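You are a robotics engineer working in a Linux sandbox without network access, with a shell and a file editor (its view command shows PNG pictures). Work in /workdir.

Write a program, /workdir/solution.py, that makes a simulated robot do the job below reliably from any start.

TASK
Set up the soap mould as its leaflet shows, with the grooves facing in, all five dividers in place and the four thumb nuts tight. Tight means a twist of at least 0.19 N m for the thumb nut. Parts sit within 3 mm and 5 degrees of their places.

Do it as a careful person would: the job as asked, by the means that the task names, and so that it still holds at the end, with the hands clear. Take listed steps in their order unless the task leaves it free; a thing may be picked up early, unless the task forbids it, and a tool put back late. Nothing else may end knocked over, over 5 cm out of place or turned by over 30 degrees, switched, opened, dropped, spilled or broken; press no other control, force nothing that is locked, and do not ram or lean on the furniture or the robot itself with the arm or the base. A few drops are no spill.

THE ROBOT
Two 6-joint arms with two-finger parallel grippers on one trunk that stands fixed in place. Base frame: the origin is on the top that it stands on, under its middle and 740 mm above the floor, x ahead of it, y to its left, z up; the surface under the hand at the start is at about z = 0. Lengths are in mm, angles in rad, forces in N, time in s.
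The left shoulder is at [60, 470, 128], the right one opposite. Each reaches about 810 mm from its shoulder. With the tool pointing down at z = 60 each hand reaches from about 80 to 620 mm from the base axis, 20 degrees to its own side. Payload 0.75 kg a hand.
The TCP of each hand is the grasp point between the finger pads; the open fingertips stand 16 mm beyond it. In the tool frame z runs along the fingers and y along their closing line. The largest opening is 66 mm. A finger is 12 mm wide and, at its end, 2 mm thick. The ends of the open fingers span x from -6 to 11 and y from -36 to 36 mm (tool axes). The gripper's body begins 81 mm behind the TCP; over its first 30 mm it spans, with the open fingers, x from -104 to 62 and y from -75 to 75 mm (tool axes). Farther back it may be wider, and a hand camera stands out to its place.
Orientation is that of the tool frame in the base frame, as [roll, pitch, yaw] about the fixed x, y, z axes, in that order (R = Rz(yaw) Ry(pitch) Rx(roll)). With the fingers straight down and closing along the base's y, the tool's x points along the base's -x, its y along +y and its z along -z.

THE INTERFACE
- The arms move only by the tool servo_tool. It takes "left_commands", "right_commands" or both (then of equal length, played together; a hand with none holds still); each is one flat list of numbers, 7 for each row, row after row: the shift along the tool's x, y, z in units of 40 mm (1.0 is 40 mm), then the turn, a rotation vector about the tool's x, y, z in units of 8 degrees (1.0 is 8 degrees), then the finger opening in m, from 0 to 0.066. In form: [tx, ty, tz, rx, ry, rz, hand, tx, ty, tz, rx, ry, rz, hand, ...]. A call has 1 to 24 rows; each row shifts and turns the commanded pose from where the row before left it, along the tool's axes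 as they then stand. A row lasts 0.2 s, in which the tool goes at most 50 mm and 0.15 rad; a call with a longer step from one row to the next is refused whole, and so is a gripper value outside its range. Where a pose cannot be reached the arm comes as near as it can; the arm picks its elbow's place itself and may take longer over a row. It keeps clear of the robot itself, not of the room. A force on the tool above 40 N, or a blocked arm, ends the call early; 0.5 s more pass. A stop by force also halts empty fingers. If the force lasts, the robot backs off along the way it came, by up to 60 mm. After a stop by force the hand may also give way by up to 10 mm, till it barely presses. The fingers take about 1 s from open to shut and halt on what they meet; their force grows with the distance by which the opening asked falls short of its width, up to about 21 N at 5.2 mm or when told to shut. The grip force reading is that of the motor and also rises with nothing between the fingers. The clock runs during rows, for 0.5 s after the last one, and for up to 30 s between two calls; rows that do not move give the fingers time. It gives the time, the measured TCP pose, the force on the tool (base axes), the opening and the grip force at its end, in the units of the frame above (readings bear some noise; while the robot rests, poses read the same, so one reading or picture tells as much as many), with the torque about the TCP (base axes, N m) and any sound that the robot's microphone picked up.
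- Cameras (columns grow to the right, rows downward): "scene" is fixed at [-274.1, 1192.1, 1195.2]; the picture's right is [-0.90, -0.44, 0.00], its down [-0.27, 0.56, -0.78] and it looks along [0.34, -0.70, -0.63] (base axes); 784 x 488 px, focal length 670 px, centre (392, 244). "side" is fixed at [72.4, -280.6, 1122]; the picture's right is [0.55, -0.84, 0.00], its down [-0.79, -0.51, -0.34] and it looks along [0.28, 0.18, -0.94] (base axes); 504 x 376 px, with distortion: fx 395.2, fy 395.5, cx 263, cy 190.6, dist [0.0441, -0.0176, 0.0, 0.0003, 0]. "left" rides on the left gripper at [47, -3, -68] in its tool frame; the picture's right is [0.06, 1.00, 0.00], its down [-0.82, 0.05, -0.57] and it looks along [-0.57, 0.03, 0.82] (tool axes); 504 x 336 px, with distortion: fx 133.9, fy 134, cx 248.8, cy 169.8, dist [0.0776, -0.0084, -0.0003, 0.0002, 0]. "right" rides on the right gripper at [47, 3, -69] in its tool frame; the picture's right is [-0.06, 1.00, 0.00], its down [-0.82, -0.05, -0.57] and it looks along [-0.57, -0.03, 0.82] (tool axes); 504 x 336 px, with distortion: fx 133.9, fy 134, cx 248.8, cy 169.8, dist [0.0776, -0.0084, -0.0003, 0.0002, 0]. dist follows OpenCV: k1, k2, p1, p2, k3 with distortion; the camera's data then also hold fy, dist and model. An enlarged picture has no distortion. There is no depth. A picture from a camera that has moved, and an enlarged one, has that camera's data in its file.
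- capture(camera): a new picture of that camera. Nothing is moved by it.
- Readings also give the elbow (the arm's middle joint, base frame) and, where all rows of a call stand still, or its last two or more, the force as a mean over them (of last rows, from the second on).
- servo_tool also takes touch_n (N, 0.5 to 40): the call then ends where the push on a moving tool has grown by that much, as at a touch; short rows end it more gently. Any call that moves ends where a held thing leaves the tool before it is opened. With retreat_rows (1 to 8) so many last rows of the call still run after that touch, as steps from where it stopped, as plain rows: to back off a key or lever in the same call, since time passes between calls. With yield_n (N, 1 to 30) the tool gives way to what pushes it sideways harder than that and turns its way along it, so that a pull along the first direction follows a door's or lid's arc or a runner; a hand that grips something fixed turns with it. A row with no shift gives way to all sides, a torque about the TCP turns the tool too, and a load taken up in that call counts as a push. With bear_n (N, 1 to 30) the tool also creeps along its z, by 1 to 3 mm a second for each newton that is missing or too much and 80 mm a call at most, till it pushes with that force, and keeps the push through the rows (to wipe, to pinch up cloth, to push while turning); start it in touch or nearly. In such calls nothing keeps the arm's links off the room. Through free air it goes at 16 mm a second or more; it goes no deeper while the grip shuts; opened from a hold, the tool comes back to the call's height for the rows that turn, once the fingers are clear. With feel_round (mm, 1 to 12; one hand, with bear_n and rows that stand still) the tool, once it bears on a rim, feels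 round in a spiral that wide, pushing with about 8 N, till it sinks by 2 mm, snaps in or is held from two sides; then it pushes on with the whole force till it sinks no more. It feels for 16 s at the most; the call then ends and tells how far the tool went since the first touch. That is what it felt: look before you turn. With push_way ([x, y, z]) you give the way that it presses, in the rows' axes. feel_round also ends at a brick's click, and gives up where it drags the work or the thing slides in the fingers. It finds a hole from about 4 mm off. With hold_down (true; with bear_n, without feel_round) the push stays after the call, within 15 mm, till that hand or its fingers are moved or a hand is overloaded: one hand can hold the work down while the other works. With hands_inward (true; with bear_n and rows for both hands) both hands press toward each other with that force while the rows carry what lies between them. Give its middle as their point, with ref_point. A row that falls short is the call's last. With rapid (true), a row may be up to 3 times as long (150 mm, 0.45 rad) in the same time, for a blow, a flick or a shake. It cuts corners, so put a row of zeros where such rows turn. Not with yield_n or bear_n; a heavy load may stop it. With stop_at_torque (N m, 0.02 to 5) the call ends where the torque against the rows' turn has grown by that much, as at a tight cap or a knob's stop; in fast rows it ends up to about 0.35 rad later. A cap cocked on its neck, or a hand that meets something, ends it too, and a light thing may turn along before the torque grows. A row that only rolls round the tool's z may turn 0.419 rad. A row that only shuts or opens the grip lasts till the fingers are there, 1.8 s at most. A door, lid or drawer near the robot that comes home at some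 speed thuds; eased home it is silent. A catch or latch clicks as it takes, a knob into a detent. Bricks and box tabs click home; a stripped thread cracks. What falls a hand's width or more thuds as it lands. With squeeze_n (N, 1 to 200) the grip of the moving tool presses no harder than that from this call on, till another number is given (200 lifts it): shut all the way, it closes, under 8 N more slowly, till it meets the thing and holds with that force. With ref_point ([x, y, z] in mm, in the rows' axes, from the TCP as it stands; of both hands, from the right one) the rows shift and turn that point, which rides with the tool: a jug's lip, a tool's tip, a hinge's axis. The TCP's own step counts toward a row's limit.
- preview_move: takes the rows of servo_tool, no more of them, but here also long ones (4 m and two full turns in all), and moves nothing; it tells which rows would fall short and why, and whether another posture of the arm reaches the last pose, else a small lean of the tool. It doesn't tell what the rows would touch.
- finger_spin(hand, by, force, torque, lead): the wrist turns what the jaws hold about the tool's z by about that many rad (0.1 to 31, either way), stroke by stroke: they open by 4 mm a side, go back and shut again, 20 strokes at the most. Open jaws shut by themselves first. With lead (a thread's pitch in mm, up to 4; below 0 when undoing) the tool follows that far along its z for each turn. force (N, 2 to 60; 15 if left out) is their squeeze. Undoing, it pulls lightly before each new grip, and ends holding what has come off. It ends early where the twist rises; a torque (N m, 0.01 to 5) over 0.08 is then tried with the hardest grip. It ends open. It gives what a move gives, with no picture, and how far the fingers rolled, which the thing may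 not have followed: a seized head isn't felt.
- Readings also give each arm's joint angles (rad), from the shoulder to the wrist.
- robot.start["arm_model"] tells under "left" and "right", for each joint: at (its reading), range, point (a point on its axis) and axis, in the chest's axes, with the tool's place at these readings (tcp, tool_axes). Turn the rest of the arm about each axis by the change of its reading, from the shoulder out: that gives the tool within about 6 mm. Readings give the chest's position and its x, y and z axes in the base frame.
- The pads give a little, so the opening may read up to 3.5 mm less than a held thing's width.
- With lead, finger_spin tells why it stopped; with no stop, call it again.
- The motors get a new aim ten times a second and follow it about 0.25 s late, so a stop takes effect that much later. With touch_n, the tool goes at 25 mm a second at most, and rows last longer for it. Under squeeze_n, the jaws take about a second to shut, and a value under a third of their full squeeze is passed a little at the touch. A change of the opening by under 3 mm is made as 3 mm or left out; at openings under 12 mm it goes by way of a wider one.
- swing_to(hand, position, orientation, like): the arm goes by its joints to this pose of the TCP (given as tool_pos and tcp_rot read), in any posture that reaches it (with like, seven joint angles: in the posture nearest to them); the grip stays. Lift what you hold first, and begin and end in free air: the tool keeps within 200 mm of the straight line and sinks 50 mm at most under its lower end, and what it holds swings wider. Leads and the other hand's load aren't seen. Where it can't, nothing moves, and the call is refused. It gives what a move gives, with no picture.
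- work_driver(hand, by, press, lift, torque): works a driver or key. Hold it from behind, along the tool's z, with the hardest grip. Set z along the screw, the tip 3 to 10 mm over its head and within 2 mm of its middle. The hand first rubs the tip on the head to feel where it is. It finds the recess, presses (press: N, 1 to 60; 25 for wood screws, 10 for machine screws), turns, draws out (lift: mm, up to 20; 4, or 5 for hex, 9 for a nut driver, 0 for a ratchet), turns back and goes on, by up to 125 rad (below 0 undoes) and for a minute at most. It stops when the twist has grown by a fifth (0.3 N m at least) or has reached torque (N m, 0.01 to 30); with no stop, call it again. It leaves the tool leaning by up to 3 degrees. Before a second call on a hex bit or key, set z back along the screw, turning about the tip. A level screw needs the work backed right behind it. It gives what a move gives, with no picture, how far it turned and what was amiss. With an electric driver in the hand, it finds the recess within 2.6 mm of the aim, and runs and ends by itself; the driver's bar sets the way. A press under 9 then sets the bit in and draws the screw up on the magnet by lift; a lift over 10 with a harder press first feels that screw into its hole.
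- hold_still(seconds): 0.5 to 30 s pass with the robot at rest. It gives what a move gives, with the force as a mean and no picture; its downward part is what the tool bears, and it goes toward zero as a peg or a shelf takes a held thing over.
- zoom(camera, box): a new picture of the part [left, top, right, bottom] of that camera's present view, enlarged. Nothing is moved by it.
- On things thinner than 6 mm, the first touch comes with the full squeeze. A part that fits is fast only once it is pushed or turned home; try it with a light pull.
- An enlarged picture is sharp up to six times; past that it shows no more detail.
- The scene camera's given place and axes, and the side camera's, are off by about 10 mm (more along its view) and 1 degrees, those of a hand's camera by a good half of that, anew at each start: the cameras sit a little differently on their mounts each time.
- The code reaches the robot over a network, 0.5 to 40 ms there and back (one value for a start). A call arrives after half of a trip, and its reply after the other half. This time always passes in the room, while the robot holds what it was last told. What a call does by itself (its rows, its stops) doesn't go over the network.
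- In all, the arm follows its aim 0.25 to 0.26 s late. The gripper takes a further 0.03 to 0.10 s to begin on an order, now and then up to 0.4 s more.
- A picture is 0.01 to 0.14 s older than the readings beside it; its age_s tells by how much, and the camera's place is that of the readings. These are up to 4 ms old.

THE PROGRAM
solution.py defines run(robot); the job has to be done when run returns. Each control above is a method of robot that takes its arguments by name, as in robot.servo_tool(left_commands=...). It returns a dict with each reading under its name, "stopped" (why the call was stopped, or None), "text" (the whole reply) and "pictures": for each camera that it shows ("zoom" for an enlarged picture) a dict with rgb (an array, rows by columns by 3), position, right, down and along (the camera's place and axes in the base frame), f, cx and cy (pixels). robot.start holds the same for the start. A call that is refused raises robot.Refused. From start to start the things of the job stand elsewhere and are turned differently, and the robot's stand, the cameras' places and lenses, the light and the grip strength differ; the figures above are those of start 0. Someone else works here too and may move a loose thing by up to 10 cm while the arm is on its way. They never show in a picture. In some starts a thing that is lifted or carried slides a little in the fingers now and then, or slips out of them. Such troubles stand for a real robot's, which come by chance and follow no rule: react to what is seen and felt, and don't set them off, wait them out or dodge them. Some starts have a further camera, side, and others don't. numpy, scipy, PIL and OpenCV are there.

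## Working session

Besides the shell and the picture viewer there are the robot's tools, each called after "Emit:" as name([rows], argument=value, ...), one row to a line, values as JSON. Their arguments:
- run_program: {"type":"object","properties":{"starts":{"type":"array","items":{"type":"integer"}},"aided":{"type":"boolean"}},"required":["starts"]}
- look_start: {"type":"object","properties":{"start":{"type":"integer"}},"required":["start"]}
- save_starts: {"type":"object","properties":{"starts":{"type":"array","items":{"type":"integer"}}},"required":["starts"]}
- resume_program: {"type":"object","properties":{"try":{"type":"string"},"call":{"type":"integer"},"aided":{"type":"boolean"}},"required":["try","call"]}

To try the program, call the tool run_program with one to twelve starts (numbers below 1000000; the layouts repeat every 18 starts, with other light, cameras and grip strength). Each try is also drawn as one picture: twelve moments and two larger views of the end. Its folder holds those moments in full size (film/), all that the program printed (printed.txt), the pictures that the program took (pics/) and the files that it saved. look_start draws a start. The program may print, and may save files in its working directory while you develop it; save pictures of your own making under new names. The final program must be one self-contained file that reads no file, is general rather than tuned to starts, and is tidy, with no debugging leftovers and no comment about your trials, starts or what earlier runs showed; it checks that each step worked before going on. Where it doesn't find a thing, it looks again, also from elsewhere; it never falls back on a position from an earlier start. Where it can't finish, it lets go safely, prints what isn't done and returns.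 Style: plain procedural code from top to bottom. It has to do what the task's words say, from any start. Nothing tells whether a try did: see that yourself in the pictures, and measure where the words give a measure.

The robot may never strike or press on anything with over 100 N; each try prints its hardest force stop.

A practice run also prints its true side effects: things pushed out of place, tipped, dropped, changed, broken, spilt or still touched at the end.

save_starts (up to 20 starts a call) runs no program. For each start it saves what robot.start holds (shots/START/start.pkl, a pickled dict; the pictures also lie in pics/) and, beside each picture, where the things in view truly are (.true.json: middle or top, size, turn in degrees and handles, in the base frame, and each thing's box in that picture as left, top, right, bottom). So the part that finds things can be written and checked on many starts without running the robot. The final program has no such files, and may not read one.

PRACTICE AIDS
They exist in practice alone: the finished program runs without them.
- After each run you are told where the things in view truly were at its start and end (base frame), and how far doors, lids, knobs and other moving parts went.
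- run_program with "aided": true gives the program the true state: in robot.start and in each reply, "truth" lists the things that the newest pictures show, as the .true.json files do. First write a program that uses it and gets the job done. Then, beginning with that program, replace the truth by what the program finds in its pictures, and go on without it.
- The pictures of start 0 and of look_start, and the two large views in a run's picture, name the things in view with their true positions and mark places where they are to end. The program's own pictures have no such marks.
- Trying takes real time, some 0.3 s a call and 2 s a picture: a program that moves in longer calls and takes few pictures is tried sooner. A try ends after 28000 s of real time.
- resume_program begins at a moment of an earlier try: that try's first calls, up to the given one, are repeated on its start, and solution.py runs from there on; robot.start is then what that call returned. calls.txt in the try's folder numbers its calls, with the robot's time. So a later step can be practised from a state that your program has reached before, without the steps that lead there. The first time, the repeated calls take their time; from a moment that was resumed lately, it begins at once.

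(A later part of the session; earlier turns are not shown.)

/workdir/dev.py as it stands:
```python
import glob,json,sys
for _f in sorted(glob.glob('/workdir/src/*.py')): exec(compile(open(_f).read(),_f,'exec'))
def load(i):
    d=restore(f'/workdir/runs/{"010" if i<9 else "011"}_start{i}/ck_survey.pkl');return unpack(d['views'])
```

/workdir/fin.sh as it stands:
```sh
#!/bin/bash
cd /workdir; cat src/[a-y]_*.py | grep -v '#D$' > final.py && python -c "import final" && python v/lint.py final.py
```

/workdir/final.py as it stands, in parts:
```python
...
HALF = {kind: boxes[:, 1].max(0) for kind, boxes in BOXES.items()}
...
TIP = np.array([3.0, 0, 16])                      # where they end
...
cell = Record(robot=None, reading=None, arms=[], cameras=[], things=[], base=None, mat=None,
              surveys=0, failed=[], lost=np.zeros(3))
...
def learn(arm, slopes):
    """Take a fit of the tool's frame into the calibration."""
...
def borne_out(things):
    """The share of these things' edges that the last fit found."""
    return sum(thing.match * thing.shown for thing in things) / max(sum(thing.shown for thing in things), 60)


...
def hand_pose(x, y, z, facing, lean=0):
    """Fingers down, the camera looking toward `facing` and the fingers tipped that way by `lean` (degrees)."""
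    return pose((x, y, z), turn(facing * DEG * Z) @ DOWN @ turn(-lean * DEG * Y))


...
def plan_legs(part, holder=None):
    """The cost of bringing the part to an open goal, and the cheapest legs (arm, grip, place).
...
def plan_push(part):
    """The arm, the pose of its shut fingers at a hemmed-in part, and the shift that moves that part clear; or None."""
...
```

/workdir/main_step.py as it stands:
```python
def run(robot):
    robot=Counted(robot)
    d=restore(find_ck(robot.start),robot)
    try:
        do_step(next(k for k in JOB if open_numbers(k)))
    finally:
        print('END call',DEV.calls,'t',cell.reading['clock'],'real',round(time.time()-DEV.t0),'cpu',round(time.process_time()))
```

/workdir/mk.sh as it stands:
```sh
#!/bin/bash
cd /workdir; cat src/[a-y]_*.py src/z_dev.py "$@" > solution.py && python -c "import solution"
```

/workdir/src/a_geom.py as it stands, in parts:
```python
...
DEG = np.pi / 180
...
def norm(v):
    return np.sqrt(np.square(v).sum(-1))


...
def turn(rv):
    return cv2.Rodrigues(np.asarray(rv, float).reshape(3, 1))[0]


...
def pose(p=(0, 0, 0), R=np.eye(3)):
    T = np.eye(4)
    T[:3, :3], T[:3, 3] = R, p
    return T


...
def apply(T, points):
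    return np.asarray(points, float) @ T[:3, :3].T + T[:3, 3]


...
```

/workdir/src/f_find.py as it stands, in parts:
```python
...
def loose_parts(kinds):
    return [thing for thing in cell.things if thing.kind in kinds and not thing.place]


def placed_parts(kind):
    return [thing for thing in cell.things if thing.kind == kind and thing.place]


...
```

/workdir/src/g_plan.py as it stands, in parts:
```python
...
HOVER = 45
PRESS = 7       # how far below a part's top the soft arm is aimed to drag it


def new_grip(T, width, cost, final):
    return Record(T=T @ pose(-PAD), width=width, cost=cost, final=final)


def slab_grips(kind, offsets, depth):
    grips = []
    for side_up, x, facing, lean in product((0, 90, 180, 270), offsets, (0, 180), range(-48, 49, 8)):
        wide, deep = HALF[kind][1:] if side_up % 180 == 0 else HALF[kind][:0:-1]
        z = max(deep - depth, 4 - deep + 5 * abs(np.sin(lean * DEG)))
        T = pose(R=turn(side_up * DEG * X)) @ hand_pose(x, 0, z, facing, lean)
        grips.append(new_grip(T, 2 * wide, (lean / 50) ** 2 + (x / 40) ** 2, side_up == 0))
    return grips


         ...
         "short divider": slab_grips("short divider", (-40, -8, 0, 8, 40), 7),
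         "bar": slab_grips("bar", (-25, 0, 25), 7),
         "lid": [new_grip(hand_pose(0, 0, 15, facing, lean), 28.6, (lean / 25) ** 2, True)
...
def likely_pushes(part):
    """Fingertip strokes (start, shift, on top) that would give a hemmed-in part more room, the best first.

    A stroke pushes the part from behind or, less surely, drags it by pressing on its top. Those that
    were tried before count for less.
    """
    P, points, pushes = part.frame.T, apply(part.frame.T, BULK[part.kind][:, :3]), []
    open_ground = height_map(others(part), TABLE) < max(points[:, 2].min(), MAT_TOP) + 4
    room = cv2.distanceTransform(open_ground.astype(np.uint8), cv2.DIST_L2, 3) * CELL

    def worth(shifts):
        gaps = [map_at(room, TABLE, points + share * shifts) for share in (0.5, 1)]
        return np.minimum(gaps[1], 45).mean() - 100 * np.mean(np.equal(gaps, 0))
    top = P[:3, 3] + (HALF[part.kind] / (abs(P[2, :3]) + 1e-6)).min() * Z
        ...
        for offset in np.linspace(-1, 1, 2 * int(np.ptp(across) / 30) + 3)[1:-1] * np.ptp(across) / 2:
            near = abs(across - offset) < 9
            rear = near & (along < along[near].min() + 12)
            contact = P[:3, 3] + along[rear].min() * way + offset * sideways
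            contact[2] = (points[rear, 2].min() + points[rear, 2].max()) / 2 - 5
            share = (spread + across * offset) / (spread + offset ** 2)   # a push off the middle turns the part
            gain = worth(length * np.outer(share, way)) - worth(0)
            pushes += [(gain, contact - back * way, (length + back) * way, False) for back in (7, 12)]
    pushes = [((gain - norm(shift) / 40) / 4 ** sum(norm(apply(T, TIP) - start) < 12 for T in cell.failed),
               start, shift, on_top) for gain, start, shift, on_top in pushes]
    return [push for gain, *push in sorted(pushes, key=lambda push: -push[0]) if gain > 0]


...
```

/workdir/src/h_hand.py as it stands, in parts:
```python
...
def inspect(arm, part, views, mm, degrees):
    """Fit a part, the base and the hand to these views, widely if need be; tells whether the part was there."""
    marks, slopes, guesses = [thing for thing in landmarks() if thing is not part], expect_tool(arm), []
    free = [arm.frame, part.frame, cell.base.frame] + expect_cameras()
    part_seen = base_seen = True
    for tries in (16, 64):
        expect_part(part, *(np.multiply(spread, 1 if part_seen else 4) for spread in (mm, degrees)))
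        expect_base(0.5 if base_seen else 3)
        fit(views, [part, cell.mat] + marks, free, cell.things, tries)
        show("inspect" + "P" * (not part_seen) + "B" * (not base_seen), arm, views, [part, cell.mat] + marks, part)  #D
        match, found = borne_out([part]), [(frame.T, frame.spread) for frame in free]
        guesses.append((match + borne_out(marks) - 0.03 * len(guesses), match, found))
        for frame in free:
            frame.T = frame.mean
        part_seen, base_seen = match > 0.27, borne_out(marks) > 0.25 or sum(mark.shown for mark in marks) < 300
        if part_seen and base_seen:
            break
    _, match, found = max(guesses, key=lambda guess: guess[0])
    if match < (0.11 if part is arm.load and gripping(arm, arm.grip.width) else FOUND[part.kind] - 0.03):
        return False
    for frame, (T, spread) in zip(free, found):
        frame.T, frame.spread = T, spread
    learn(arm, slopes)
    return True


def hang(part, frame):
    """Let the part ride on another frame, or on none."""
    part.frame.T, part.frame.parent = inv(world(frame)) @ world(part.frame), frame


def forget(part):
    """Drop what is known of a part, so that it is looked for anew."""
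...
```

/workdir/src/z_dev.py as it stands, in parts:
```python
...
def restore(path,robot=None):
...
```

View /tmp/a.png

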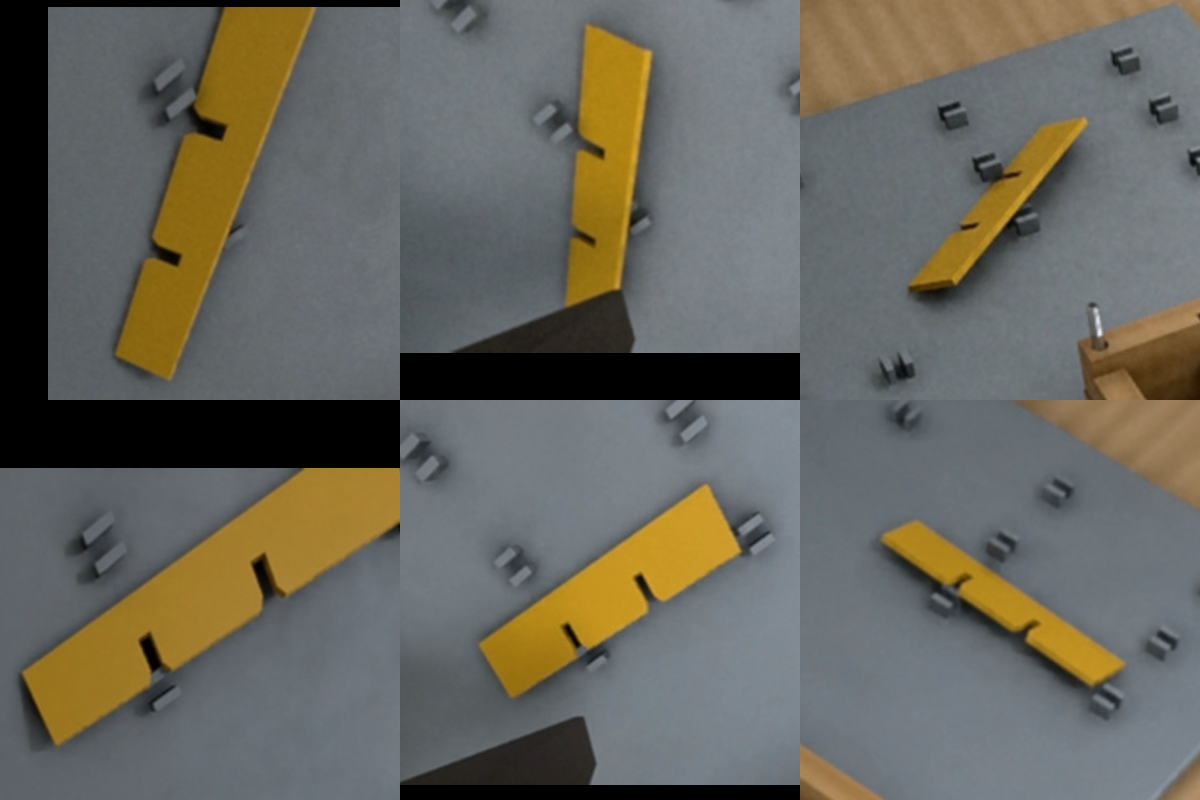

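```bash
cd /workdir && python - <<'E'
s=open('src/g_plan.py').read()
old=s[s.index('def slab_grips'):s.index('         "bar": slab_grips')]
new='''def slab_grips(kind, offsets, depth, sides=(0, 90, 180, 270)):
    grips = []
    for side_up, x, facing, lean in product(sides, offsets, (0, 180), range(-48, 49, 8)):
        R = turn(side_up * DEG * X)
        _, wide, deep = HALF[kind] @ abs(R)
        z = max(deep - depth, 4 - deep + 5 * abs(np.sin(lean * DEG)))
        cost = (lean / 50) ** 2 + (x / 40) ** 2 + 4 * (side_up in CANTED)
        grips.append(new_grip(pose(R=R) @ hand_pose(x, 0, z, facing, lean), 2 * wide, cost, side_up == 0))
    return grips


GRIPS = {"long wall": slab_grips("long wall", (-27, -14, 14, 27), 12),
         "short wall": slab_grips("short wall", (-38, -9, 0, 9, 38), 12),
         "long divider": (slab_grips("long divider", (-30, -14, 14, 30), 8)
                          + slab_grips("long divider", (-30, 14, 30), 12, CANTED)),
         "short divider": (slab_grips("short divider", (-40, -8, 0, 8, 40), 7)
                           + slab_grips("short divider", (-40, 0, 40), 12, CANTED)),
'''
s=s.replace(old,new)
s=s.replace('''PRESS = 7       # how far below a part's top the soft arm is aimed to drag it
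''','''PRESS = 7                       # how far below a part's top the soft arm is aimed to drag it
CANTED = (70, 110, 250, 290)    # the sides from which to take a divider that lies with one edge propped up
''')
s=s.replace('''    A stroke pushes the part from behind or, less surely, drags it by pressing on its top. Those that
    were tried before count for less.
''','''    A stroke pushes the part from behind or, less surely, drags it by pressing on its top. Those that
    were tried before count for less; a part that lies propped gains from any.
''')
s=s.replace('''    pushes = [((gain - norm(shift) / 40) / 4 ** sum(norm(apply(T, TIP) - start) < 12 for T in cell.failed),
               start, shift, on_top) for gain, start, shift, on_top in pushes]
''','''    propped = 3 * (abs(P[2, :3]).max() < 0.98)
    pushes = [((gain + propped - norm(shift) / 40) / 4 ** sum(norm(apply(T, TIP) - at) < 12 for T in cell.failed),
               at, shift, on_top) for gain, at, shift, on_top in pushes]
''')
open('src/g_plan.py','w').write(s)
s=open('src/h_hand.py').read()
s=s.replace('''    learn(arm, slopes)
    return True


def hang''','''    learn(arm, slopes)
    for twin in placed_parts(part.kind) if borne_out([cell.base]) > 0.3 else ():
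        if twin in marks and twin.shown > 150 and twin.match < 0.02:
            forget(twin)
    return True


def hang''')
open('src/h_hand.py','w').write(s)
E
grep -n "class Record\|Record =\|Record(" src/a_geom.py | head; cat src/c_fit.py | sed -n 1,214p
```

```text
# ---------------------------------------------------------------- fitting shapes to pictures
# Cameras and things hang on frames; a frame has a pose in its parent and a belief about it.

def new_frame(T, parent=None):
    return Record(T=T.copy(), parent=parent, mean=T.copy(), cov=np.eye(6))


def believe(frame, T, mm, degrees):
    """Expect the frame at T, give or take so much along and about its parent's axes."""
    axes = np.kron(np.eye(2), T[:3, :3])
    sigma = np.r_[np.broadcast_to(mm, 3), np.broadcast_to(degrees, 3) * DEG]
    frame.T, frame.mean, frame.cov = T.copy(), T.copy(), axes.T @ np.diag(sigma ** 2) @ axes
    return frame


def chain(frame):
    return [frame] + chain(frame.parent) if frame else []


def world(frame):
    return world(frame.parent) @ frame.T if frame else np.eye(4)


def new_thing(kind, T):
    return Record(kind=kind, shapes=SHAPES[kind], frame=new_frame(T), place=None, examined=False, shown=0, match=0)


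def new_view(picture, frame, white, balls):
    """A picture with its camera's frame, and the balls (in that frame) that stand for the robot."""
    rgb = cv2.GaussianBlur((picture["rgb"] / white).astype(np.float32), (0, 0), 0.7)
    return Record(frame=frame, rgb=rgb, grain=float(np.median(norm(rgb[::4, 2::4] - rgb[::4, :-2:4]))) / 2,
                  f=picture["f"], centre=np.array([picture["cx"], picture["cy"]]) - 0.5,
                  size=np.array(rgb.shape[1::-1]), balls=balls[norm(balls[:, :3]) > balls[:, 3] + 3])


def looks_like(rgb, colour):
    """How much each pixel looks like that material, from 0 to 1."""
    red, green, blue = np.moveaxis(np.log(rgb + 6), -1, 0)
    warm, deep, light = red - green, green - blue, (rgb[..., 0] + rgb[..., 1] + rgb[..., 2]) / 3
    hue, tint = warm / np.maximum(deep, 0.05), abs(warm + deep)
    if colour == "blue":
        return ramp(-warm - deep, 0.3, 0.55)
    if colour == "yellow":
        return ramp(deep, 0.45, 0.8) * ramp(hue, 0.48, 0.33)
    if colour == "wood":
        return ramp(deep, 0.15, 0.27) * ramp(hue, 0.2, 0.32) * ramp(hue, 0.95, 0.72) * ramp(light, 8, 25)
    if colour == "brown":
        return ramp(warm, 0.08, 0.18) * ramp(hue, 0.6, 0.85)
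    if colour == "black":
        return ramp(light, 90, 45) * ramp(tint, 0.9, 0.5)
    return ramp(tint, 0.45, 0.25) * {"grey": ramp(light, 25, 45), "white": ramp(light, 50, 110), "steel": 0.8}[colour]


def project(view, points):
    local = apply(inv(world(view.frame)), points)
    return local[..., :2] / np.maximum(local[..., 2:], 1e-3) * view.f + view.centre


def sample(image, uv):
    uv = uv.astype(np.float32)
    return cv2.remap(image, uv[..., 0], uv[..., 1], cv2.INTER_LINEAR)


def hidden(view, points, things):
    """Which points the robot or the things hide from the view."""
    C = world(view.frame)
    local = apply(inv(C), points)
    depth = unit(local) @ view.balls[:, :3].T
    inside = (view.balls[:, :3] ** 2).sum(1) - depth ** 2 < view.balls[:, 3] ** 2
    out = (inside & (depth > 0) & (depth < norm(local)[:, None])).any(1)
    for thing in things:
        back = inv(world(thing.frame))
        start = apply(back, C[:3, 3])
        ray = (apply(back, points) - start + 1e-9).T[:, None]
        low, high = (BOXES[thing.kind] + [[0.3], [-0.3]] - start).transpose(1, 2, 0)[..., None]
        near, far = np.minimum(low / ray, high / ray).max(0), np.maximum(low / ray, high / ray).min(0)
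        out |= ((near < far) & (near < 1) & (far > 0)).any(0)
    return out


def outline(shape, eye):
    """All edge points of a shape for an eye in its own frame."""
    edges = [shape.edges]
    for x, y, radius, z0, z1 in shape.shafts:
        towards = (eye - (x, y, 0)) * (1, 1, 0)
        sine = min(radius / norm(towards), 0.99)
        z = np.arange(z0 + 0.8, z1 - 0.5, 0.5)[:, None]
        for side in (-1, 1):
            out = sine * unit(towards) + side * np.sqrt(1 - sine ** 2) * np.cross(Z, unit(towards))
            rows = (x, y, 0) + radius * out + z * Z, Z, out + unit(towards) / 4, out - unit(towards) / 4
            edges.append(np.stack(np.broadcast_arrays(*rows), 1))
    return np.concatenate(edges)


def seen_edges(view, thing, shape, blockers):
    """The edge points of one of a thing's shapes that the view should show, 5 pixels apart."""
    T = world(thing.frame)
    eye = apply(inv(T), world(view.frame)[:3, 3])
    edges = outline(shape, eye)
    facing = np.einsum("nkj,nj->nk", edges[:, 2:], unit(eye - edges[:, 0]))
    points = apply(T, edges[:, 0])
    uv = project(view, points)
    along = project(view, points + 0.5 * edges[:, 1] @ T[:3, :3].T) - uv
    keep = np.flatnonzero((facing.max(1) > 0.03) & (uv > 3).all(1) & (uv < view.size - 4).all(1))
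    keep = keep[np.diff(np.cumsum(norm(along[keep])) // 5, prepend=-1) > 0]
    keep = keep[~hidden(view, points[keep], blockers)]
    points, uv = points[keep], uv[keep]
    normal = unit(along[keep])[:, ::-1] * (1, -1)
    outward = project(view, points + 0.1 * edges[keep, 2:].sum(1) @ T[:3, :3].T) - uv
    normal *= np.where((normal * outward).sum(1) < 0, -1, 1)[:, None]
    return Record(points=points, uv=uv, normal=normal, rim=facing[keep].min(1) < 0.03, colour=shape.colour)


def edge_slopes(view, thing, seen, free):
    """How far each edge point moves along its normal as the free frames move."""
    C = world(view.frame)
    local = apply(inv(C), seen.points)
    pull = np.c_[seen.normal, -(seen.normal * local[:, :2]).sum(1) / local[:, 2]] * view.f / local[:, 2:]
    pull = pull @ C[:3, :3].T
    columns = []
    for frame in free:
        sign = any(f is frame for f in chain(thing.frame)) - any(f is frame for f in chain(view.frame))
        W = world(frame)
        columns += [sign * pull @ W[:3, :3], sign * np.cross(seen.points - W[:3, 3], pull) @ W[:3, :3]]
    return np.hstack(columns)


def edge_candidates(view, seen, reach):
    """For each edge point the best picture edges along its normal: offsets and merits."""
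    widest = int(reach.max()) + 3
    steps = np.arange(-widest, widest + 1)
    uv = seen.uv[:, None] + steps[:, None] * seen.normal[:, None]
    side = 1.5 * seen.normal[:, None, ::-1] * (1, -1)
    left, middle, right = (sample(view.rgb, uv + k * side) for k in (-1, 0, 1))
    strip = (left + middle + right) / 3
    slope = np.gradient(strip, axis=1)
    across, along = norm(slope), norm(right - left) / 3
    merit = np.clip(across - 1.5 * along - view.grain, 0, None) / (across + 0.008 * strip.sum(-1) + 0.6)
    own = looks_like(strip, seen.colour)
    inner, outer = np.roll(own, 2, 1), np.roll(own, -2, 1)
    merit *= np.where(seen.rim[:, None], (0.1 + 0.9 * inner) * (1 - 0.5 * outer), 0.1 + 0.6 * np.minimum(inner, outer))
    if seen.colour in ("white", "black"):
        brighter_outside = slope.sum(-1) > 0
        merit *= np.where(seen.rim[:, None] & (brighter_outside == (seen.colour == "white")), 0.2, 1)
    before, after = np.roll(across, 1, 1), np.roll(across, -1, 1)
    merit *= (across > before) & (across >= after) & (abs(steps) <= reach[:, None])
    offset = steps + 0.5 * (after - before) / np.maximum(2 * across - before - after, 1e-9)
    best = np.argsort(-merit * np.exp(-(steps / reach[:, None]) ** 2), 1)[:, :5]
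    return np.clip(np.take_along_axis(offset, best, 1), -widest, widest), np.take_along_axis(merit, best, 1)


def solve_edges(slopes, offsets, merits, blur, weight, info, away, starts, widths):
    """Robust linear fit from several starts; returns the best step, its information and its support."""
    steps, rows = starts, slopes * np.sqrt(weight)[:, None]
    outer = (rows[:, :, None] * rows[:, None]).reshape(len(rows), -1)
    for width in widths:
        sigma = np.hypot(blur, width)
        miss = offsets - (steps @ slopes.T)[..., None]
        like = merits * np.exp(-0.5 * (miss / sigma[:, None]) ** 2)
        share = like / (like.sum(-1, keepdims=True) + 0.15) / sigma[:, None] ** 2
        H = (share.sum(-1) @ outer).reshape(-1, *info.shape) + info
        pull = ((share * miss).sum(-1) * weight) @ slopes - (steps + away) @ info
        steps = steps + np.linalg.solve(H, pull[..., None])[..., 0]
    miss = offsets - (steps @ slopes.T)[..., None]
    support = (merits * np.exp(-0.5 * (miss / (1.5 * blur[:, None])) ** 2)).max(-1)
    score = 3 * support @ weight - 0.5 * (((steps + away) @ info) * (steps + away)).sum(1)
    best = np.argmax(score)
    return steps[best], H[best], support[best]


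def fit(views, things, free, blockers, tries=24, rounds=3):
    """Move the free frames till the things' edges lie on those in the views.

    Leaves each free frame's uncertainty in .spread, and on each thing how many edge
    points were in view (.shown) and how well the pictures bore them out (.match), also for its weakest shape.
    """
    info = np.zeros((6 * len(free),) * 2)
    for k, frame in enumerate(free):
        info[6 * k:6 * k + 6, 6 * k:6 * k + 6] = np.linalg.inv(frame.cov)
    cov = prior = np.linalg.inv(info)
    rng, pieces = np.random.default_rng(0), [(thing, shape) for thing in things for shape in thing.shapes]
    for n in range(rounds):
        found = []
        for view in views:
            for k, (thing, shape) in enumerate(pieces):
                seen = seen_edges(view, thing, shape, blockers)
                if len(seen.uv) >= 3:
                    slopes = edge_slopes(view, thing, seen, free)
                    sigma = np.sqrt(((slopes @ (cov + prior / 30 ** n)) * slopes).sum(1))
                    offsets, merits = edge_candidates(view, seen, np.clip(2.5 * sigma + 3, 3, 60))
                    blur = np.hypot(0.6, shape.rough * view.f / norm(seen.points - world(view.frame)[:3, 3]))
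                    weight = np.full(len(blur), 0.4 / np.sqrt(1 + len(blur) / 80))
                    found.append((slopes, offsets, merits, blur, weight, np.minimum(sigma, 25), np.full(len(blur), k)))
        if not found:
            support = owner = np.zeros(0)
            break
        slopes, offsets, merits, blur, weight, sigma, owner = map(np.concatenate, zip(*found))
        away = np.concatenate([to_vec(inv(frame.mean) @ frame.T) for frame in free])
        starts = rng.standard_normal((tries if n == 0 else 1, len(info))) @ np.linalg.cholesky(prior).T
        starts[0] = 0
        widths = [sigma * s for s in (0.6, 0.5, 0.4, 0.3, 0.2, 0.15, 0.1, 0.05, 0.02, 0, 0)]
        step, H, support = solve_edges(slopes, offsets, merits, blur, weight, info, away, starts, widths)
        cov = np.linalg.inv(H)
        for k, frame in enumerate(free):
            frame.T = frame.T @ from_vec(step[6 * k:6 * k + 6])
    for k, frame in enumerate(free):
        frame.spread = cov[6 * k:6 * k + 6, 6 * k:6 * k + 6]
    for thing in things:
        shares = [support[owner == k] for k, piece in enumerate(pieces) if piece[0] is thing]
        thing.shown = sum(map(len, shares))
        thing.match = float(sum(map(np.sum, shares)) / max(thing.shown, 1))
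        thing.weakest = min((float(share.mean()) for share in shares if len(share) > 60), default=1)
```

```bash
cd /workdir && python - <<'E'
s=open('src/h_hand.py').read()
s=s.replace('''    for twin in placed_parts(part.kind) if borne_out([cell.base]) > 0.3 else ():
        if twin in marks and twin.shown > 150 and twin.match < 0.02:
            forget(twin)
''','''    for mark in marks:
        if mark.kind == part.kind and mark.shown > 150 and mark.match < 0.02 and borne_out([cell.base]) > 0.3:
            forget(mark)
''')
s=s.replace('''    """Fit a part, the base and the hand to these views, widely if need be; tells whether the part was there."""
''','''    """Fit a part, the base and the hand to these views, widely if need be; tells whether the part was there.

    Its fellows that are plainly gone from their places are looked for anew.
    """
''')
open('src/h_hand.py','w').write(s)
E
cat > v/t3.py <<'E'
exec(open('dev.py').read())
for f in sys.argv[1:]:
    d=restore(f);kind=d['name']
    for p in loose_parts([kind]):
        t=time.time();c,legs=plan_legs(p);print(f,p.frame.T[:3,3],round(c,1),*map(desc,legs),round(time.time()-t,1))
        if legs: print('   width',legs[0][1].width,'tool z',(p.frame.T@legs[0][1].T)[:3,2],'tip',apply(p.frame.T@legs[0][1].T,TIP))
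        t=time.time();q=plan_push(p);print('   push',q and (q[0].name,apply(q[1],TIP),q[1][:3,2],q[2]),round(time.time()-t,1))
E
python v/t3.py runs/042_start104/ck_1404.pkl runs/042_start1011/ck_704.pkl runs/042_start1011/ck_750.pkl 2>&1 | tail -20; ls runs/042_start1011/ck_*; grep -E "DROP|RESULT|PUSH|push|STOPPED|LOST|PLAN|gone|EXAM|CHECKP" runs/042_start105/log.txt | cut -c1-200 | tail -75
```

```text
runs/042_start104/ck_1404.pkl [  55.93 -304.91   19.18] 10.8 r[x0 l71]>air(-40,5,150 y90 t45) l[x40 l8]>goal(-0,54,43 y-0 t0) 2.5
   width 31.43824443845174 tool z [ 0.14  0.27 -0.95] tip [  56.18 -303.91   14.36]
   push ('right', array([  55.93, -304.91,   14.43]), array([ 0.,  0., -1.]), array([23.29, 18.92,  0.  ])) 0.0
runs/042_start1011/ck_704.pkl [  25.18 -307.81   17.37] 18.5 r[x0 l109]>air(-40,3,150 y-90 t135) l[x-40 l90]>air(-40,3,150 y-90 t45) r[x0 l24]>goal(0,52,43 y-180 t0) 6.4
   width 31.438244438451743 tool z [ 0.27  0.01 -0.96] tip [  25.97 -307.71   12.51]
   push ('right', array([  25.18, -307.81,   12.53]), array([ 0.,  0., -1.]), array([-29.95,   1.66,   0.  ])) 0.0
runs/042_start1011/ck_750.pkl [  25.18 -307.81   17.37] 18.5 r[x0 l109]>air(-40,3,150 y-90 t135) l[x-40 l90]>air(-40,3,150 y-90 t45) r[x0 l24]>goal(-0,52,43 y-180 t0) 6.6
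   width 31.438244438451743 tool z [ 0.27  0.01 -0.96] tip [  25.97 -307.71   12.51]
   push ('right', array([  25.18, -307.81,   12.53]), array([ 0.,  0., -1.]), array([-29.95,   1.66,   0.  ])) 0.0
runs/042_start1011/ck_102.pkl
runs/042_start1011/ck_1031.pkl
runs/042_start1011/ck_1077.pkl
runs/042_start1011/ck_1123.pkl
runs/042_start1011/ck_1169.pkl
runs/042_start1011/ck_149.pkl
runs/042_start1011/ck_164.pkl
runs/042_start1011/ck_195.pkl
runs/042_start1011/ck_212.pkl
runs/042_start1011/ck_256.pkl
runs/042_start1011/ck_271.pkl
runs/042_start1011/ck_298.pkl
runs/042_start1011/ck_341.pkl
runs/042_start1011/ck_358.pkl
runs/042_start1011/ck_389.pkl
runs/042_start1011/ck_406.pkl
runs/042_start1011/ck_443.pkl
runs/042_start1011/ck_458.pkl
runs/042_start1011/ck_518.pkl
runs/042_start1011/ck_533.pkl
runs/042_start1011/ck_542.pkl
runs/042_start1011/ck_591.pkl
runs/042_start1011/ck_605.pkl
runs/042_start1011/ck_654.pkl
runs/042_start1011/ck_704.pkl
runs/042_start1011/ck_750.pkl
runs/042_start1011/ck_798.pkl
runs/042_start1011/ck_844.pkl
runs/042_start1011/ck_890.pkl
runs/042_start1011/ck_937.pkl
runs/042_start1011/ck_983.pkl
CHECKPOINT nut call 1822 t 2179.8 real 3382 cpu 426
PLAN nut [ 63.91 167.62  18.31] 0.0 l[x0 l0]>goal(-84,115,97 y2 t0)
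CHECKPOINT nut call 1839 t 2203.2 real 3413 cpu 430
   STOPPED stopped in row 11 (left hand): the torque grew by the amount asked; the commanded pose is now the measured one [2.7, -2.8, 0.4] [-82.6  117.54 113.16]
CHECKPOINT nut call 1972 t 2403.4 real 3962 cpu 442
PLAN nut [217.23 205.68  18.85] 3.2 l[x0 l12]>rest(-35,-35,85 y0 t0) r[x-1 l0]>goal(73,-105,97 y2 t0)
CHECKPOINT nut call 1988 t 2423.5 real 3990 cpu 445
   DROP nut [169. 124. 128.]
CHECKPOINT nut call 1998 t 2432.8 real 4004 cpu 447
   LOST nut
  RESULT nut ok 0 [([67.0, 122.0, 97.0], -113.0, 0), ([-83.0, 118.0, 97.0], -124.0, 0), ([275.0, 264.0, 8.0], -180.0, 0), ([211.0, 126.0, 18.0], -86.0, 180)]
CHECKPOINT nut call 2051 t 2493.3 real 4080 cpu 455
   EXAMINED 3 truth [211. 126.  18.] y-86 t180 est-truth [0.1 0.  1.5] y-87.5 t179.8
CHECKPOINT nut call 2062 t 2510.2 real 4101 cpu 457
PLAN nut [276.07 264.8    9.17] 3.2 l[x0 l12]>rest(-35,-35,85 y-135 t0) r[x-1 l0]>goal(74,-106,97 y2 t0)
CHECKPOINT nut call 2077 t 2529.3 real 4125 cpu 461
CHECKPOINT nut call 2101 t 2560.4 real 4173 cpu 468
   EXAMINED 3 truth [-34. -34.  85.] y89 t0 est-truth [-0.6  0.6  0.1] y-135.1 t0.3
CHECKPOINT nut call 2114 t 2587.5 real 4198 cpu 471
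PLAN nut [-34.56 -33.4   85.13] 0.0 r[x-1 l0]>goal(73,-105,97 y2 t0)
CHECKPOINT nut call 2129 t 2606.2 real 4222 cpu 475
   STOPPED stopped in row 3 (right hand): the torque grew by the amount asked; the commanded pose is now the measured one [-3.0, -1.8, 0.5] [  72.69 -106.5   111.12]
CHECKPOINT nut call 2241 t 2778.7 real 4631 cpu 486
PLAN nut [211.11 126.03  19.49] 10.0 l[x0 l132]>rest(0,-35,88 y-90 t90) r[x0 l36]>rest(0,-35,85 y45 t0) r[x-1 l0]>goal(-76,-111,97 y2 t0)
CHECKPOINT nut call 2260 t 2811.3 real 4664 cpu 488
   DROP nut [127.  46. 119.]
CHECKPOINT nut call 2270 t 2823.6 real 4680 cpu 491
   LOST nut
  RESULT nut ok 0 [([67.0, 122.0, 97.0], -113.0, 0), ([-83.0, 118.0, 97.0], -124.0, 0), ([73.0, -106.0, 97.0], -114.0, 0), ([103.0, 29.0, 18.0], 65.0, 180)]
CHECKPOINT nut call 2323 t 2882.5 real 4736 cpu 498
   EXAMINED 2 truth [103.  29.  18.] y65 t180 est-truth [-0.9 -2.5 -0.6] y180.0 t178.7
CHECKPOINT nut call 2331 t 2895.2 real 4747 cpu 500
PUSH nut left [102.07  26.46  17.44] [106.36  33.75  32.15] [-0.28 -0.28 -0.92] [ 0. 30.  0.]
   at push [-0.1 -0.4  7.8] [4.1, -5.0, 6.6]
   pushed [ 1.5  1.  -2.5] [15.1, -13.6, -2.2]
   LOST nut
  RESULT nut ok 0 [([67.0, 122.0, 97.0], -113.0, 0), ([-83.0, 118.0, 97.0], -124.0, 0), ([73.0, -106.0, 97.0], -114.0, 0), ([103.0, 29.0, 18.0], 65.0, 180)]
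CHECKPOINT nut call 2396 t 2984.0 real 4838 cpu 514
   EXAMINED 2 truth [103.  29.  18.] y65 t180 est-truth [-0.1 -2.4  0.3] y180.0 t178.9
CHECKPOINT nut call 2404 t 2996.5 real 4849 cpu 515
PLAN nut [102.89  26.55  18.27] 27.2 l[x0 l180]>rest(0,70,85 y-135 t180) l[x0 l132]>rest(0,-35,88 y-90 t90) r[x0 l36]>rest(0,-35,85 y45 t0) r[x-1 l0]>goal(-77,-111,97 y2 t0)
   LOST nut
  RESULT nut ok 0 [([67.0, 122.0, 97.0], -113.0, 0), ([-83.0, 118.0, 97.0], -124.0, 0), ([73.0, -106.0, 97.0], -114.0, 0), ([103.0, 29.0, 18.0], 65.0, 180)]
CHECKPOINT nut call 2468 t 3074.0 real 4925 cpu 528
   EXAMINED 2 truth [103.  29.  18.] y65 t180 est-truth [-0.7 -2.3 -0.4] y180.0 t178.9
CHECKPOINT nut call 2476 t 3086.4 real 4936 cpu 530
PUSH nut left [102.28  26.65  17.59] [103.8   31.18  33.96] [-0.28 -0.28 -0.92] [ 0. 30.  0.]
   at push [-0.1  0.1  9.1] [-2.6, 1.8, 2.8]
   pushed [ 0.   0.4 -1. ] [13.6, -13.1, -1.2]
   LOST nut
  RESULT nut missing 1 [([67.0, 122.0, 97.0], -113.0, 0), ([-83.0, 118.0, 97.0], -124.0, 0), ([73.0, -106.0, 97.0], -114.0, 0), ([103.0, 29.0, 18.0], 67.0, 180)]
CHECKPOINT nut call 2542 t 3180.7 real 5034 cpu 551
  RESULT nut missing 2 [([67.0, 122.0, 97.0], -113.0, 0), ([-83.0, 118.0, 97.0], -124.0, 0), ([73.0, -106.0, 97.0], -114.0, 0), ([103.0, 29.0, 18.0], 67.0, 180)]
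CHECKPOINT nut call 2591 t 3236.1 real 5092 cpu 564
  RESULT nut ok 0 [([67.0, 122.0, 97.0], -113.0, 0), ([-83.0, 118.0, 97.0], -124.0, 0), ([73.0, -106.0, 97.0], -114.0, 0), ([103.0, 29.0, 18.0], 67.0, 180)]
CHECKPOINT nut call 2640 t 3284.6 real 5140 cpu 570
   EXAMINED 2 truth [103.  29.  18.] y67 t180 est-truth [-0.8 -2.9 -0.7] y180.0 t178.9
CHECKPOINT nut call 2648 t 3297.3 real 5151 cpu 572
PLAN nut [102.23  26.14  17.3 ] 28.6 l[x0 l180]>rest(0,70,85 y-135 t180) l[x0 l132]>rest(0,-35,88 y-90 t90) r[x0 l36]>rest(0,-35,85 y45 t0) r[x-1 l0]>goal(-76,-111,97 y2 t0)
   LOST nut
  RESULT nut ok 0 [([67.0, 122.0, 97.0], -113.0, 0), ([-83.0, 118.0, 97.0], -124.0, 0), ([73.0, -106.0, 97.0], -114.0, 0), ([103.0, 29.0, 18.0], 67.0, 180)]
CHECKPOINT nut call 2712 t 3380.9 real 5240 cpu 592
   EXAMINED 2 truth [103.  29.  18.] y67 t180 est-truth [-0.6 -3.1 -0.2] y180.0 t178.8
CHECKPOINT nut call 2720 t 3393.6 real 5251 cpu 593
  gone nut [102.42  25.85  17.82] 0.16083103306788943
  RESULT nut ok 0 [([67.0, 122.0, 97.0], -113.0, 0), ([-83.0, 118.0, 97.0], -124.0, 0), ([73.0, -106.0, 97.0], -114.0, 0), ([103.0, 29.0, 18.0], 67.0, 180)]
CHECKPOINT nut call 2771 t 3455.1 real 5310 cpu 605
   EXAMINED 2 truth [103.  29.  18.] y67 t180 est-truth [-0.9 -3.1 -0.8] y180.0 t178.8
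CHECKPOINT nut call 2779 t 3467.7 real 5321 cpu 607
  gone nut [102.12  25.95  17.24] 0.14905665641626556
  RESULT nut missing 1 [([67.0, 122.0, 97.0], -113.0, 0), ([-83.0, 118.0, 97.0], -124.0, 0), ([73.0, -106.0, 97.0], -114.0, 0), ([103.0, 29.0, 18.0], 67.0, 180)]
  RESULT nut missing 2 [([67.0, 122.0, 97.0], -113.0, 0), ([-83.0, 118.0, 97.0], -124.0, 0), ([73.0, -106.0, 97.0], -114.0, 0), ([103.0, 29.0, 18.0], 67.0, 180)]
CHECKPOINT nut call 2880 t 3600.1 real 5457 cpu 644
  RESULT nut ok 0 [([67.0, 122.0, 97.0], -113.0, 0), ([-83.0, 118.0, 97.0], -124.0, 0), ([73.0, -106.0, 97.0], -114.0, 0), ([103.0, 29.0, 18.0], 67.0, 180)]
CHECKPOINT nut call 2929 t 3648.8 real 5504 cpu 651
```

```bash
cd /workdir && ./mk.sh main_step.py
```

```text
(no output)
```

Emit:
resume_program(try="042_start1011", call=704, aided=true)

```text
start 1011: the program ran to its end; ended at 993 s after 114 calls; force stops 0; side effects: none; picture: runs/043_start1011/film.png
truly, at the start (base frame, mm): long mould wall middle [460.0, -5.0, 30.0], turned -90.0 degrees; short mould wall middle [319.0, -183.0, 35.0], turned 176.0 degrees; long divider middle [460.0, -305.0, 26.0], turned -90.0 degrees; clamp bar middle [248.0, 194.0, 16.0], turned -159.0 degrees; long mould wall middle [518.0, -5.0, 30.0], turned 90.0 degrees; short mould wall middle [345.0, -479.0, 13.0], turned -7.0 degrees; long divider middle [518.0, -305.0, 26.0], turned -90.0 degrees; clamp bar middle [461.0, 293.0, 16.0], turned -90.0 degrees; short divider middle [310.0, -295.0, 26.0], turned 0.0 degrees; short divider middle [310.0, -347.0, 26.0], turned 0.0 degrees; short divider middle [310.0, -399.0, 26.0], turned 0.0 degrees; mould lid middle [288.0, 367.0, 32.0], turned -180.0 degrees; thumb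 nut middle [530.0, 380.0, 18.0], turned -90.0 degrees; thumb nut middle [550.0, 318.0, 18.0], turned 127.0 degrees; thumb nut middle [562.0, 444.0, 10.0], turned 163.0 degrees; thumb nut middle [545.0, 202.0, 18.0], turned -176.0 degrees
truly, at the end (base frame, mm): long mould wall middle [237.0, -4.0, 47.0], turned -90.0 degrees; short mould wall middle [313.0, -120.0, 52.0], turned 0.0 degrees; long divider middle [336.0, -4.0, 43.0], turned -90.0 degrees; clamp bar middle [248.0, 194.0, 16.0], turned -159.0 degrees; long mould wall middle [388.0, -4.0, 47.0], turned 90.0 degrees; short mould wall middle [313.0, 110.0, 52.0], turned -180.0 degrees; long divider middle [290.0, -4.0, 43.0], turned -90.0 degrees; clamp bar middle [461.0, 293.0, 16.0], turned -90.0 degrees; short divider middle [313.0, -59.0, 43.0], turned 0.0 degrees; short divider middle [314.0, 50.0, 43.0], turned 0.0 degrees; short divider middle [313.0, -5.0, 43.0], turned 0.0 degrees; mould lid middle [288.0, 367.0, 32.0], turned -180.0 degrees; thumb nut middle [530.0, 380.0, 18.0], turned -90.0 degrees; thumb nut middle [550.0, 318.0, 18.0], turned 127.0 degrees; thumb nut middle [562.0, 445.0, 10.0], turned 162.0 degrees; thumb nut middle [545.0, 202.0, 18.0], turned -176.0 degrees
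```

```bash
cd /workdir && grep -E "DROP|RESULT|PUSH|push|STOPPED|LOST|PLAN|CARRY|left [0-9]|gone|closed|at grip|ledge|END" runs/043_start1011/log.txt | cut -c1-200
```

```text
PLAN short divider [  25.18 -307.81   17.37] 18.5 r[x0 l109]>air(-40,3,150 y-90 t135) l[x-40 l90]>air(-40,3,150 y-90 t45) r[x0 l24]>goal(0,52,43 y-180 t0)
   at grip [ 0.1  0.2  0.7 -0.   0.2 -0. ] truth [  25. -307.   18.] y-3 t111 est-truth [-0.7 -0.5 -0.8] y176.8 t111.6
   closed 30.0 33.4
CARRY short divider 17.2 r[x0 l110]>air(-40,3,150 y0 t90) l[x-40 l90]>air(-40,3,150 y-90 t45) r[x0 l24]>goal(1,53,43 y-180 t0)
   at grip [-1.9  0.7  0.3 -0.3 -0.2 -0.2] truth [-40.   4. 143.] y180 t90 est-truth [ 1.1 -0.  -1.5] y-0.0 t88.9
   closed 30.8 33.0
CARRY short divider 8.6 l[x-38 l91]>air(-40,3,150 y-90 t45) r[x0 l24]>goal(-1,54,43 y-180 t0)
   at grip [ 1.  -2.1 -0.9 -0.  -0.1 -0.3] truth [-41.   6. 155.] y90 t45 est-truth [-1.1  0.6 -1.6] y-90.3 t45.8
   closed 2.8 32.9
CARRY short divider 0.4 r[x-1 l24]>goal(-1,55,43 y-180 t0)
   ledge 40 40 1.2 [  2.1 -10.7]
   ledge 31 31 1.2 [ 1.6 -9.6]
   ledge 15 15 1.2 [ 0.8 -8.9]
   left 0.9 -0.4 truth [ 1. 55. 43.] y0 t0 est-truth [-0.3  1.5 -0.8] y179.9 t0.2
END call 818 t 992.8 real 1278 cpu 21
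```

Emit:
resume_program(try="042_start104", call=1404, aided=true)

```text
start 104: the program ran to its end; ended at 1784 s after 135 calls; force stops 0; side effects: none; picture: runs/044_start104/film.png
truly, at the start (base frame, mm): long mould wall middle [460.0, -5.0, 30.0], turned -90.0 degrees; short mould wall middle [303.0, -183.0, 35.0], turned -180.0 degrees; long divider middle [460.0, -305.0, 26.0], turned -90.0 degrees; clamp bar middle [382.0, 288.0, 16.0], turned -100.0 degrees; long mould wall middle [518.0, -5.0, 30.0], turned 90.0 degrees; short mould wall middle [303.0, -233.0, 35.0], turned 0.0 degrees; long divider middle [518.0, -305.0, 26.0], turned -90.0 degrees; clamp bar middle [475.0, 290.0, 16.0], turned -90.0 degrees; short divider middle [310.0, -295.0, 26.0], turned 0.0 degrees; short divider middle [310.0, -347.0, 26.0], turned 0.0 degrees; short divider middle [310.0, -399.0, 26.0], turned 0.0 degrees; mould lid middle [207.0, 300.0, 32.0], turned -159.0 degrees; thumb nut middle [581.0, 399.0, 13.0], turned -86.0 degrees; thumb nut middle [519.0, 379.0, 18.0], turned -117.0 degrees; thumb nut middle [530.0, 260.0, 18.0], turned -90.0 degrees; thumb nut middle [519.0, 173.0, 18.0], turned -144.0 degrees
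truly, at the end (base frame, mm): long mould wall middle [238.0, -4.0, 47.0], turned -90.0 degrees; short mould wall middle [312.0, -119.0, 52.0], turned 0.0 degrees; long divider middle [336.0, -4.0, 43.0], turned -90.0 degrees; clamp bar middle [382.0, 288.0, 16.0], turned -100.0 degrees; long mould wall middle [389.0, -4.0, 47.0], turned 90.0 degrees; short mould wall middle [314.0, 110.0, 52.0], turned -180.0 degrees; long divider middle [290.0, -4.0, 43.0], turned -90.0 degrees; clamp bar middle [475.0, 290.0, 16.0], turned -90.0 degrees; short divider middle [313.0, -59.0, 43.0], turned 0.0 degrees; short divider middle [313.0, -5.0, 43.0], turned 0.0 degrees; short divider middle [313.0, 50.0, 43.0], turned -180.0 degrees; mould lid middle [207.0, 300.0, 32.0], turned -159.0 degrees; thumb nut middle [581.0, 399.0, 13.0], turned -86.0 degrees; thumb nut middle [519.0, 379.0, 18.0], turned -117.0 degrees; thumb nut middle [530.0, 260.0, 18.0], turned -90.0 degrees; thumb nut middle [519.0, 173.0, 18.0], turned -144.0 degrees
```

```bash
cd /workdir && grep -E "PUSH|STOPPED|LOST|PLAN|CARRY|left [0-9]|gone|closed|END" runs/044_start104/log.txt | cut -c1-200; cp -r src old/src_044 && ./fin.sh && cp final.py solution.py && cp final.py old/final_045.py && wc -l solution.py && grep -n "#D\|DEV\|pickle\|open(" solution.py; cat v/chk.py; head -c 900 v/e031.txt
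```

```text
PLAN short divider [  55.93 -304.91   19.18] 10.8 r[x0 l71]>air(-40,5,150 y90 t45) l[x40 l8]>goal(-0,54,43 y-0 t0)
   closed 14.1 32.8
   LOST short divider
PLAN short divider [  53.13 -300.74   26.37] 0.5 r[x0 l24]>goal(-0,54,43 y180 t0)
   closed 2.7 33.1
CARRY short divider 0.4 r[x-1 l24]>goal(-1,54,43 y180 t0)
   left 0.5 0.0 truth [ 0. 55. 43.] y-180 t0 est-truth [-0.4  1.9 -0.4] y-179.7 t0.5
END call 1539 t 1784.1 real 1967 cpu 22
unused top set()
2096 lines
2095 solution.py
import sys,numpy as np
# order: LW SW LD BAR LW SW LD BAR SD SD SD LID N N N N ; each x,y,z,yaw
K="LW SW LD BAR LW SW LD BAR SD SD SD LID N N N N".split()
P={'LW':([(75,0,90),(-75,0,-90)],47,360),'SW':([(0,114,180),(0,-114,0)],52,360),'LD':([(23,0,90),(-23,0,90)],43,180),'BAR':([(75,0,90),(-75,0,90)],83,180),
   'SD':([(0,y,0) for y in(-54,0,54)],43,180),'LID':([(0,0,90)],83,180),'N':([(x,y,0) for x in(75,-75) for y in(114,-114)],97,1e-9)}
for l in open(sys.argv[1]):
    n,*v=l.replace(';',' ').split();A=np.array(v,float).reshape(16,4);N=A[12:,:2];c=N.mean(0);d=N-c;r=np.sign(d)*(75,114)
    a=np.arctan2((r[:,0]*d[:,1]-r[:,1]*d[:,0]).sum(),(r*d).sum());R=np.array([[np.cos(a),np.sin(a)],[-np.sin(a),np.cos(a)]])
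    W=[];used=set()
    for k,(x,y,z,yaw) in zip(K,A):
        p=R@((x,y)-c);g=min(P[k][0],key=lambda g:np.hypot(*(p-g[:2])));used.add((k,g));m=P[k][2]
        W.append((np.linalg.norm([*(p-g[:2]),z-P[k][1]]),abs((yaw-np.degrees(a)-g[2]+m/2)%m-m/2),k))
    print(n,'places filled',len(used),'worst mm %.1f %s'%max(W)[::2],'worst deg %.1f'%max(w[1] for w in W),'base turned %.1f'%np.degrees(a),'at',c)
63 381 -111 47 87;312 7 52 177;329 -108 43 87;230 -104 83 -93;231 -103 47 -93;300 -221 52 -3;283 -106 43 -93;381 -110 83 -93;303 -161 43 -3;310 -53 43 -3;306 -107 43 -3;307 -108 83 -93;375 -224 97 0;236 10 97 0;386 3 97 0;226 -217 97 0
64 228 -8 47 -91;305 106 52 179;281 -8 43 -91;379 -11 83 -91;379 -10 47 89;301 -123 52 -1;327 -9 43 -91;229 -8 83 89;302 -63 43 -1;304 -9 43 -1;305 46 43 -1;303 -8 83 89;227 -121 97 0;381 104 97 0;231 107 97 0;377 -124 97 0
65 224 61 47 -95;311 169 52 175;277 56 43 85;373 48 83 85;375 48 47 85;289 -60 52 -5;323 52 43 -95;224 62 83 -96;295 0 43 -5;305 108 43 -5;301 54 43 -5;300 55 83 85;363 -66 97 0;236 175 97 0;385 161 97 0;214 -52 97 0
66 232 -4 47 -93;314 107 52 177;331 -8 43 -93;384 -12 83 87;383 -11 47 87;301 -122 52 -3;285 -6 43 -93;233 -4 83 87;305 -61 43 -3;308 -7 43 -3;311 47 43 177;308 -6 83 87;389 103 97 0;239 111 97 0;227 -117 97 0;377 -125 97 0
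```

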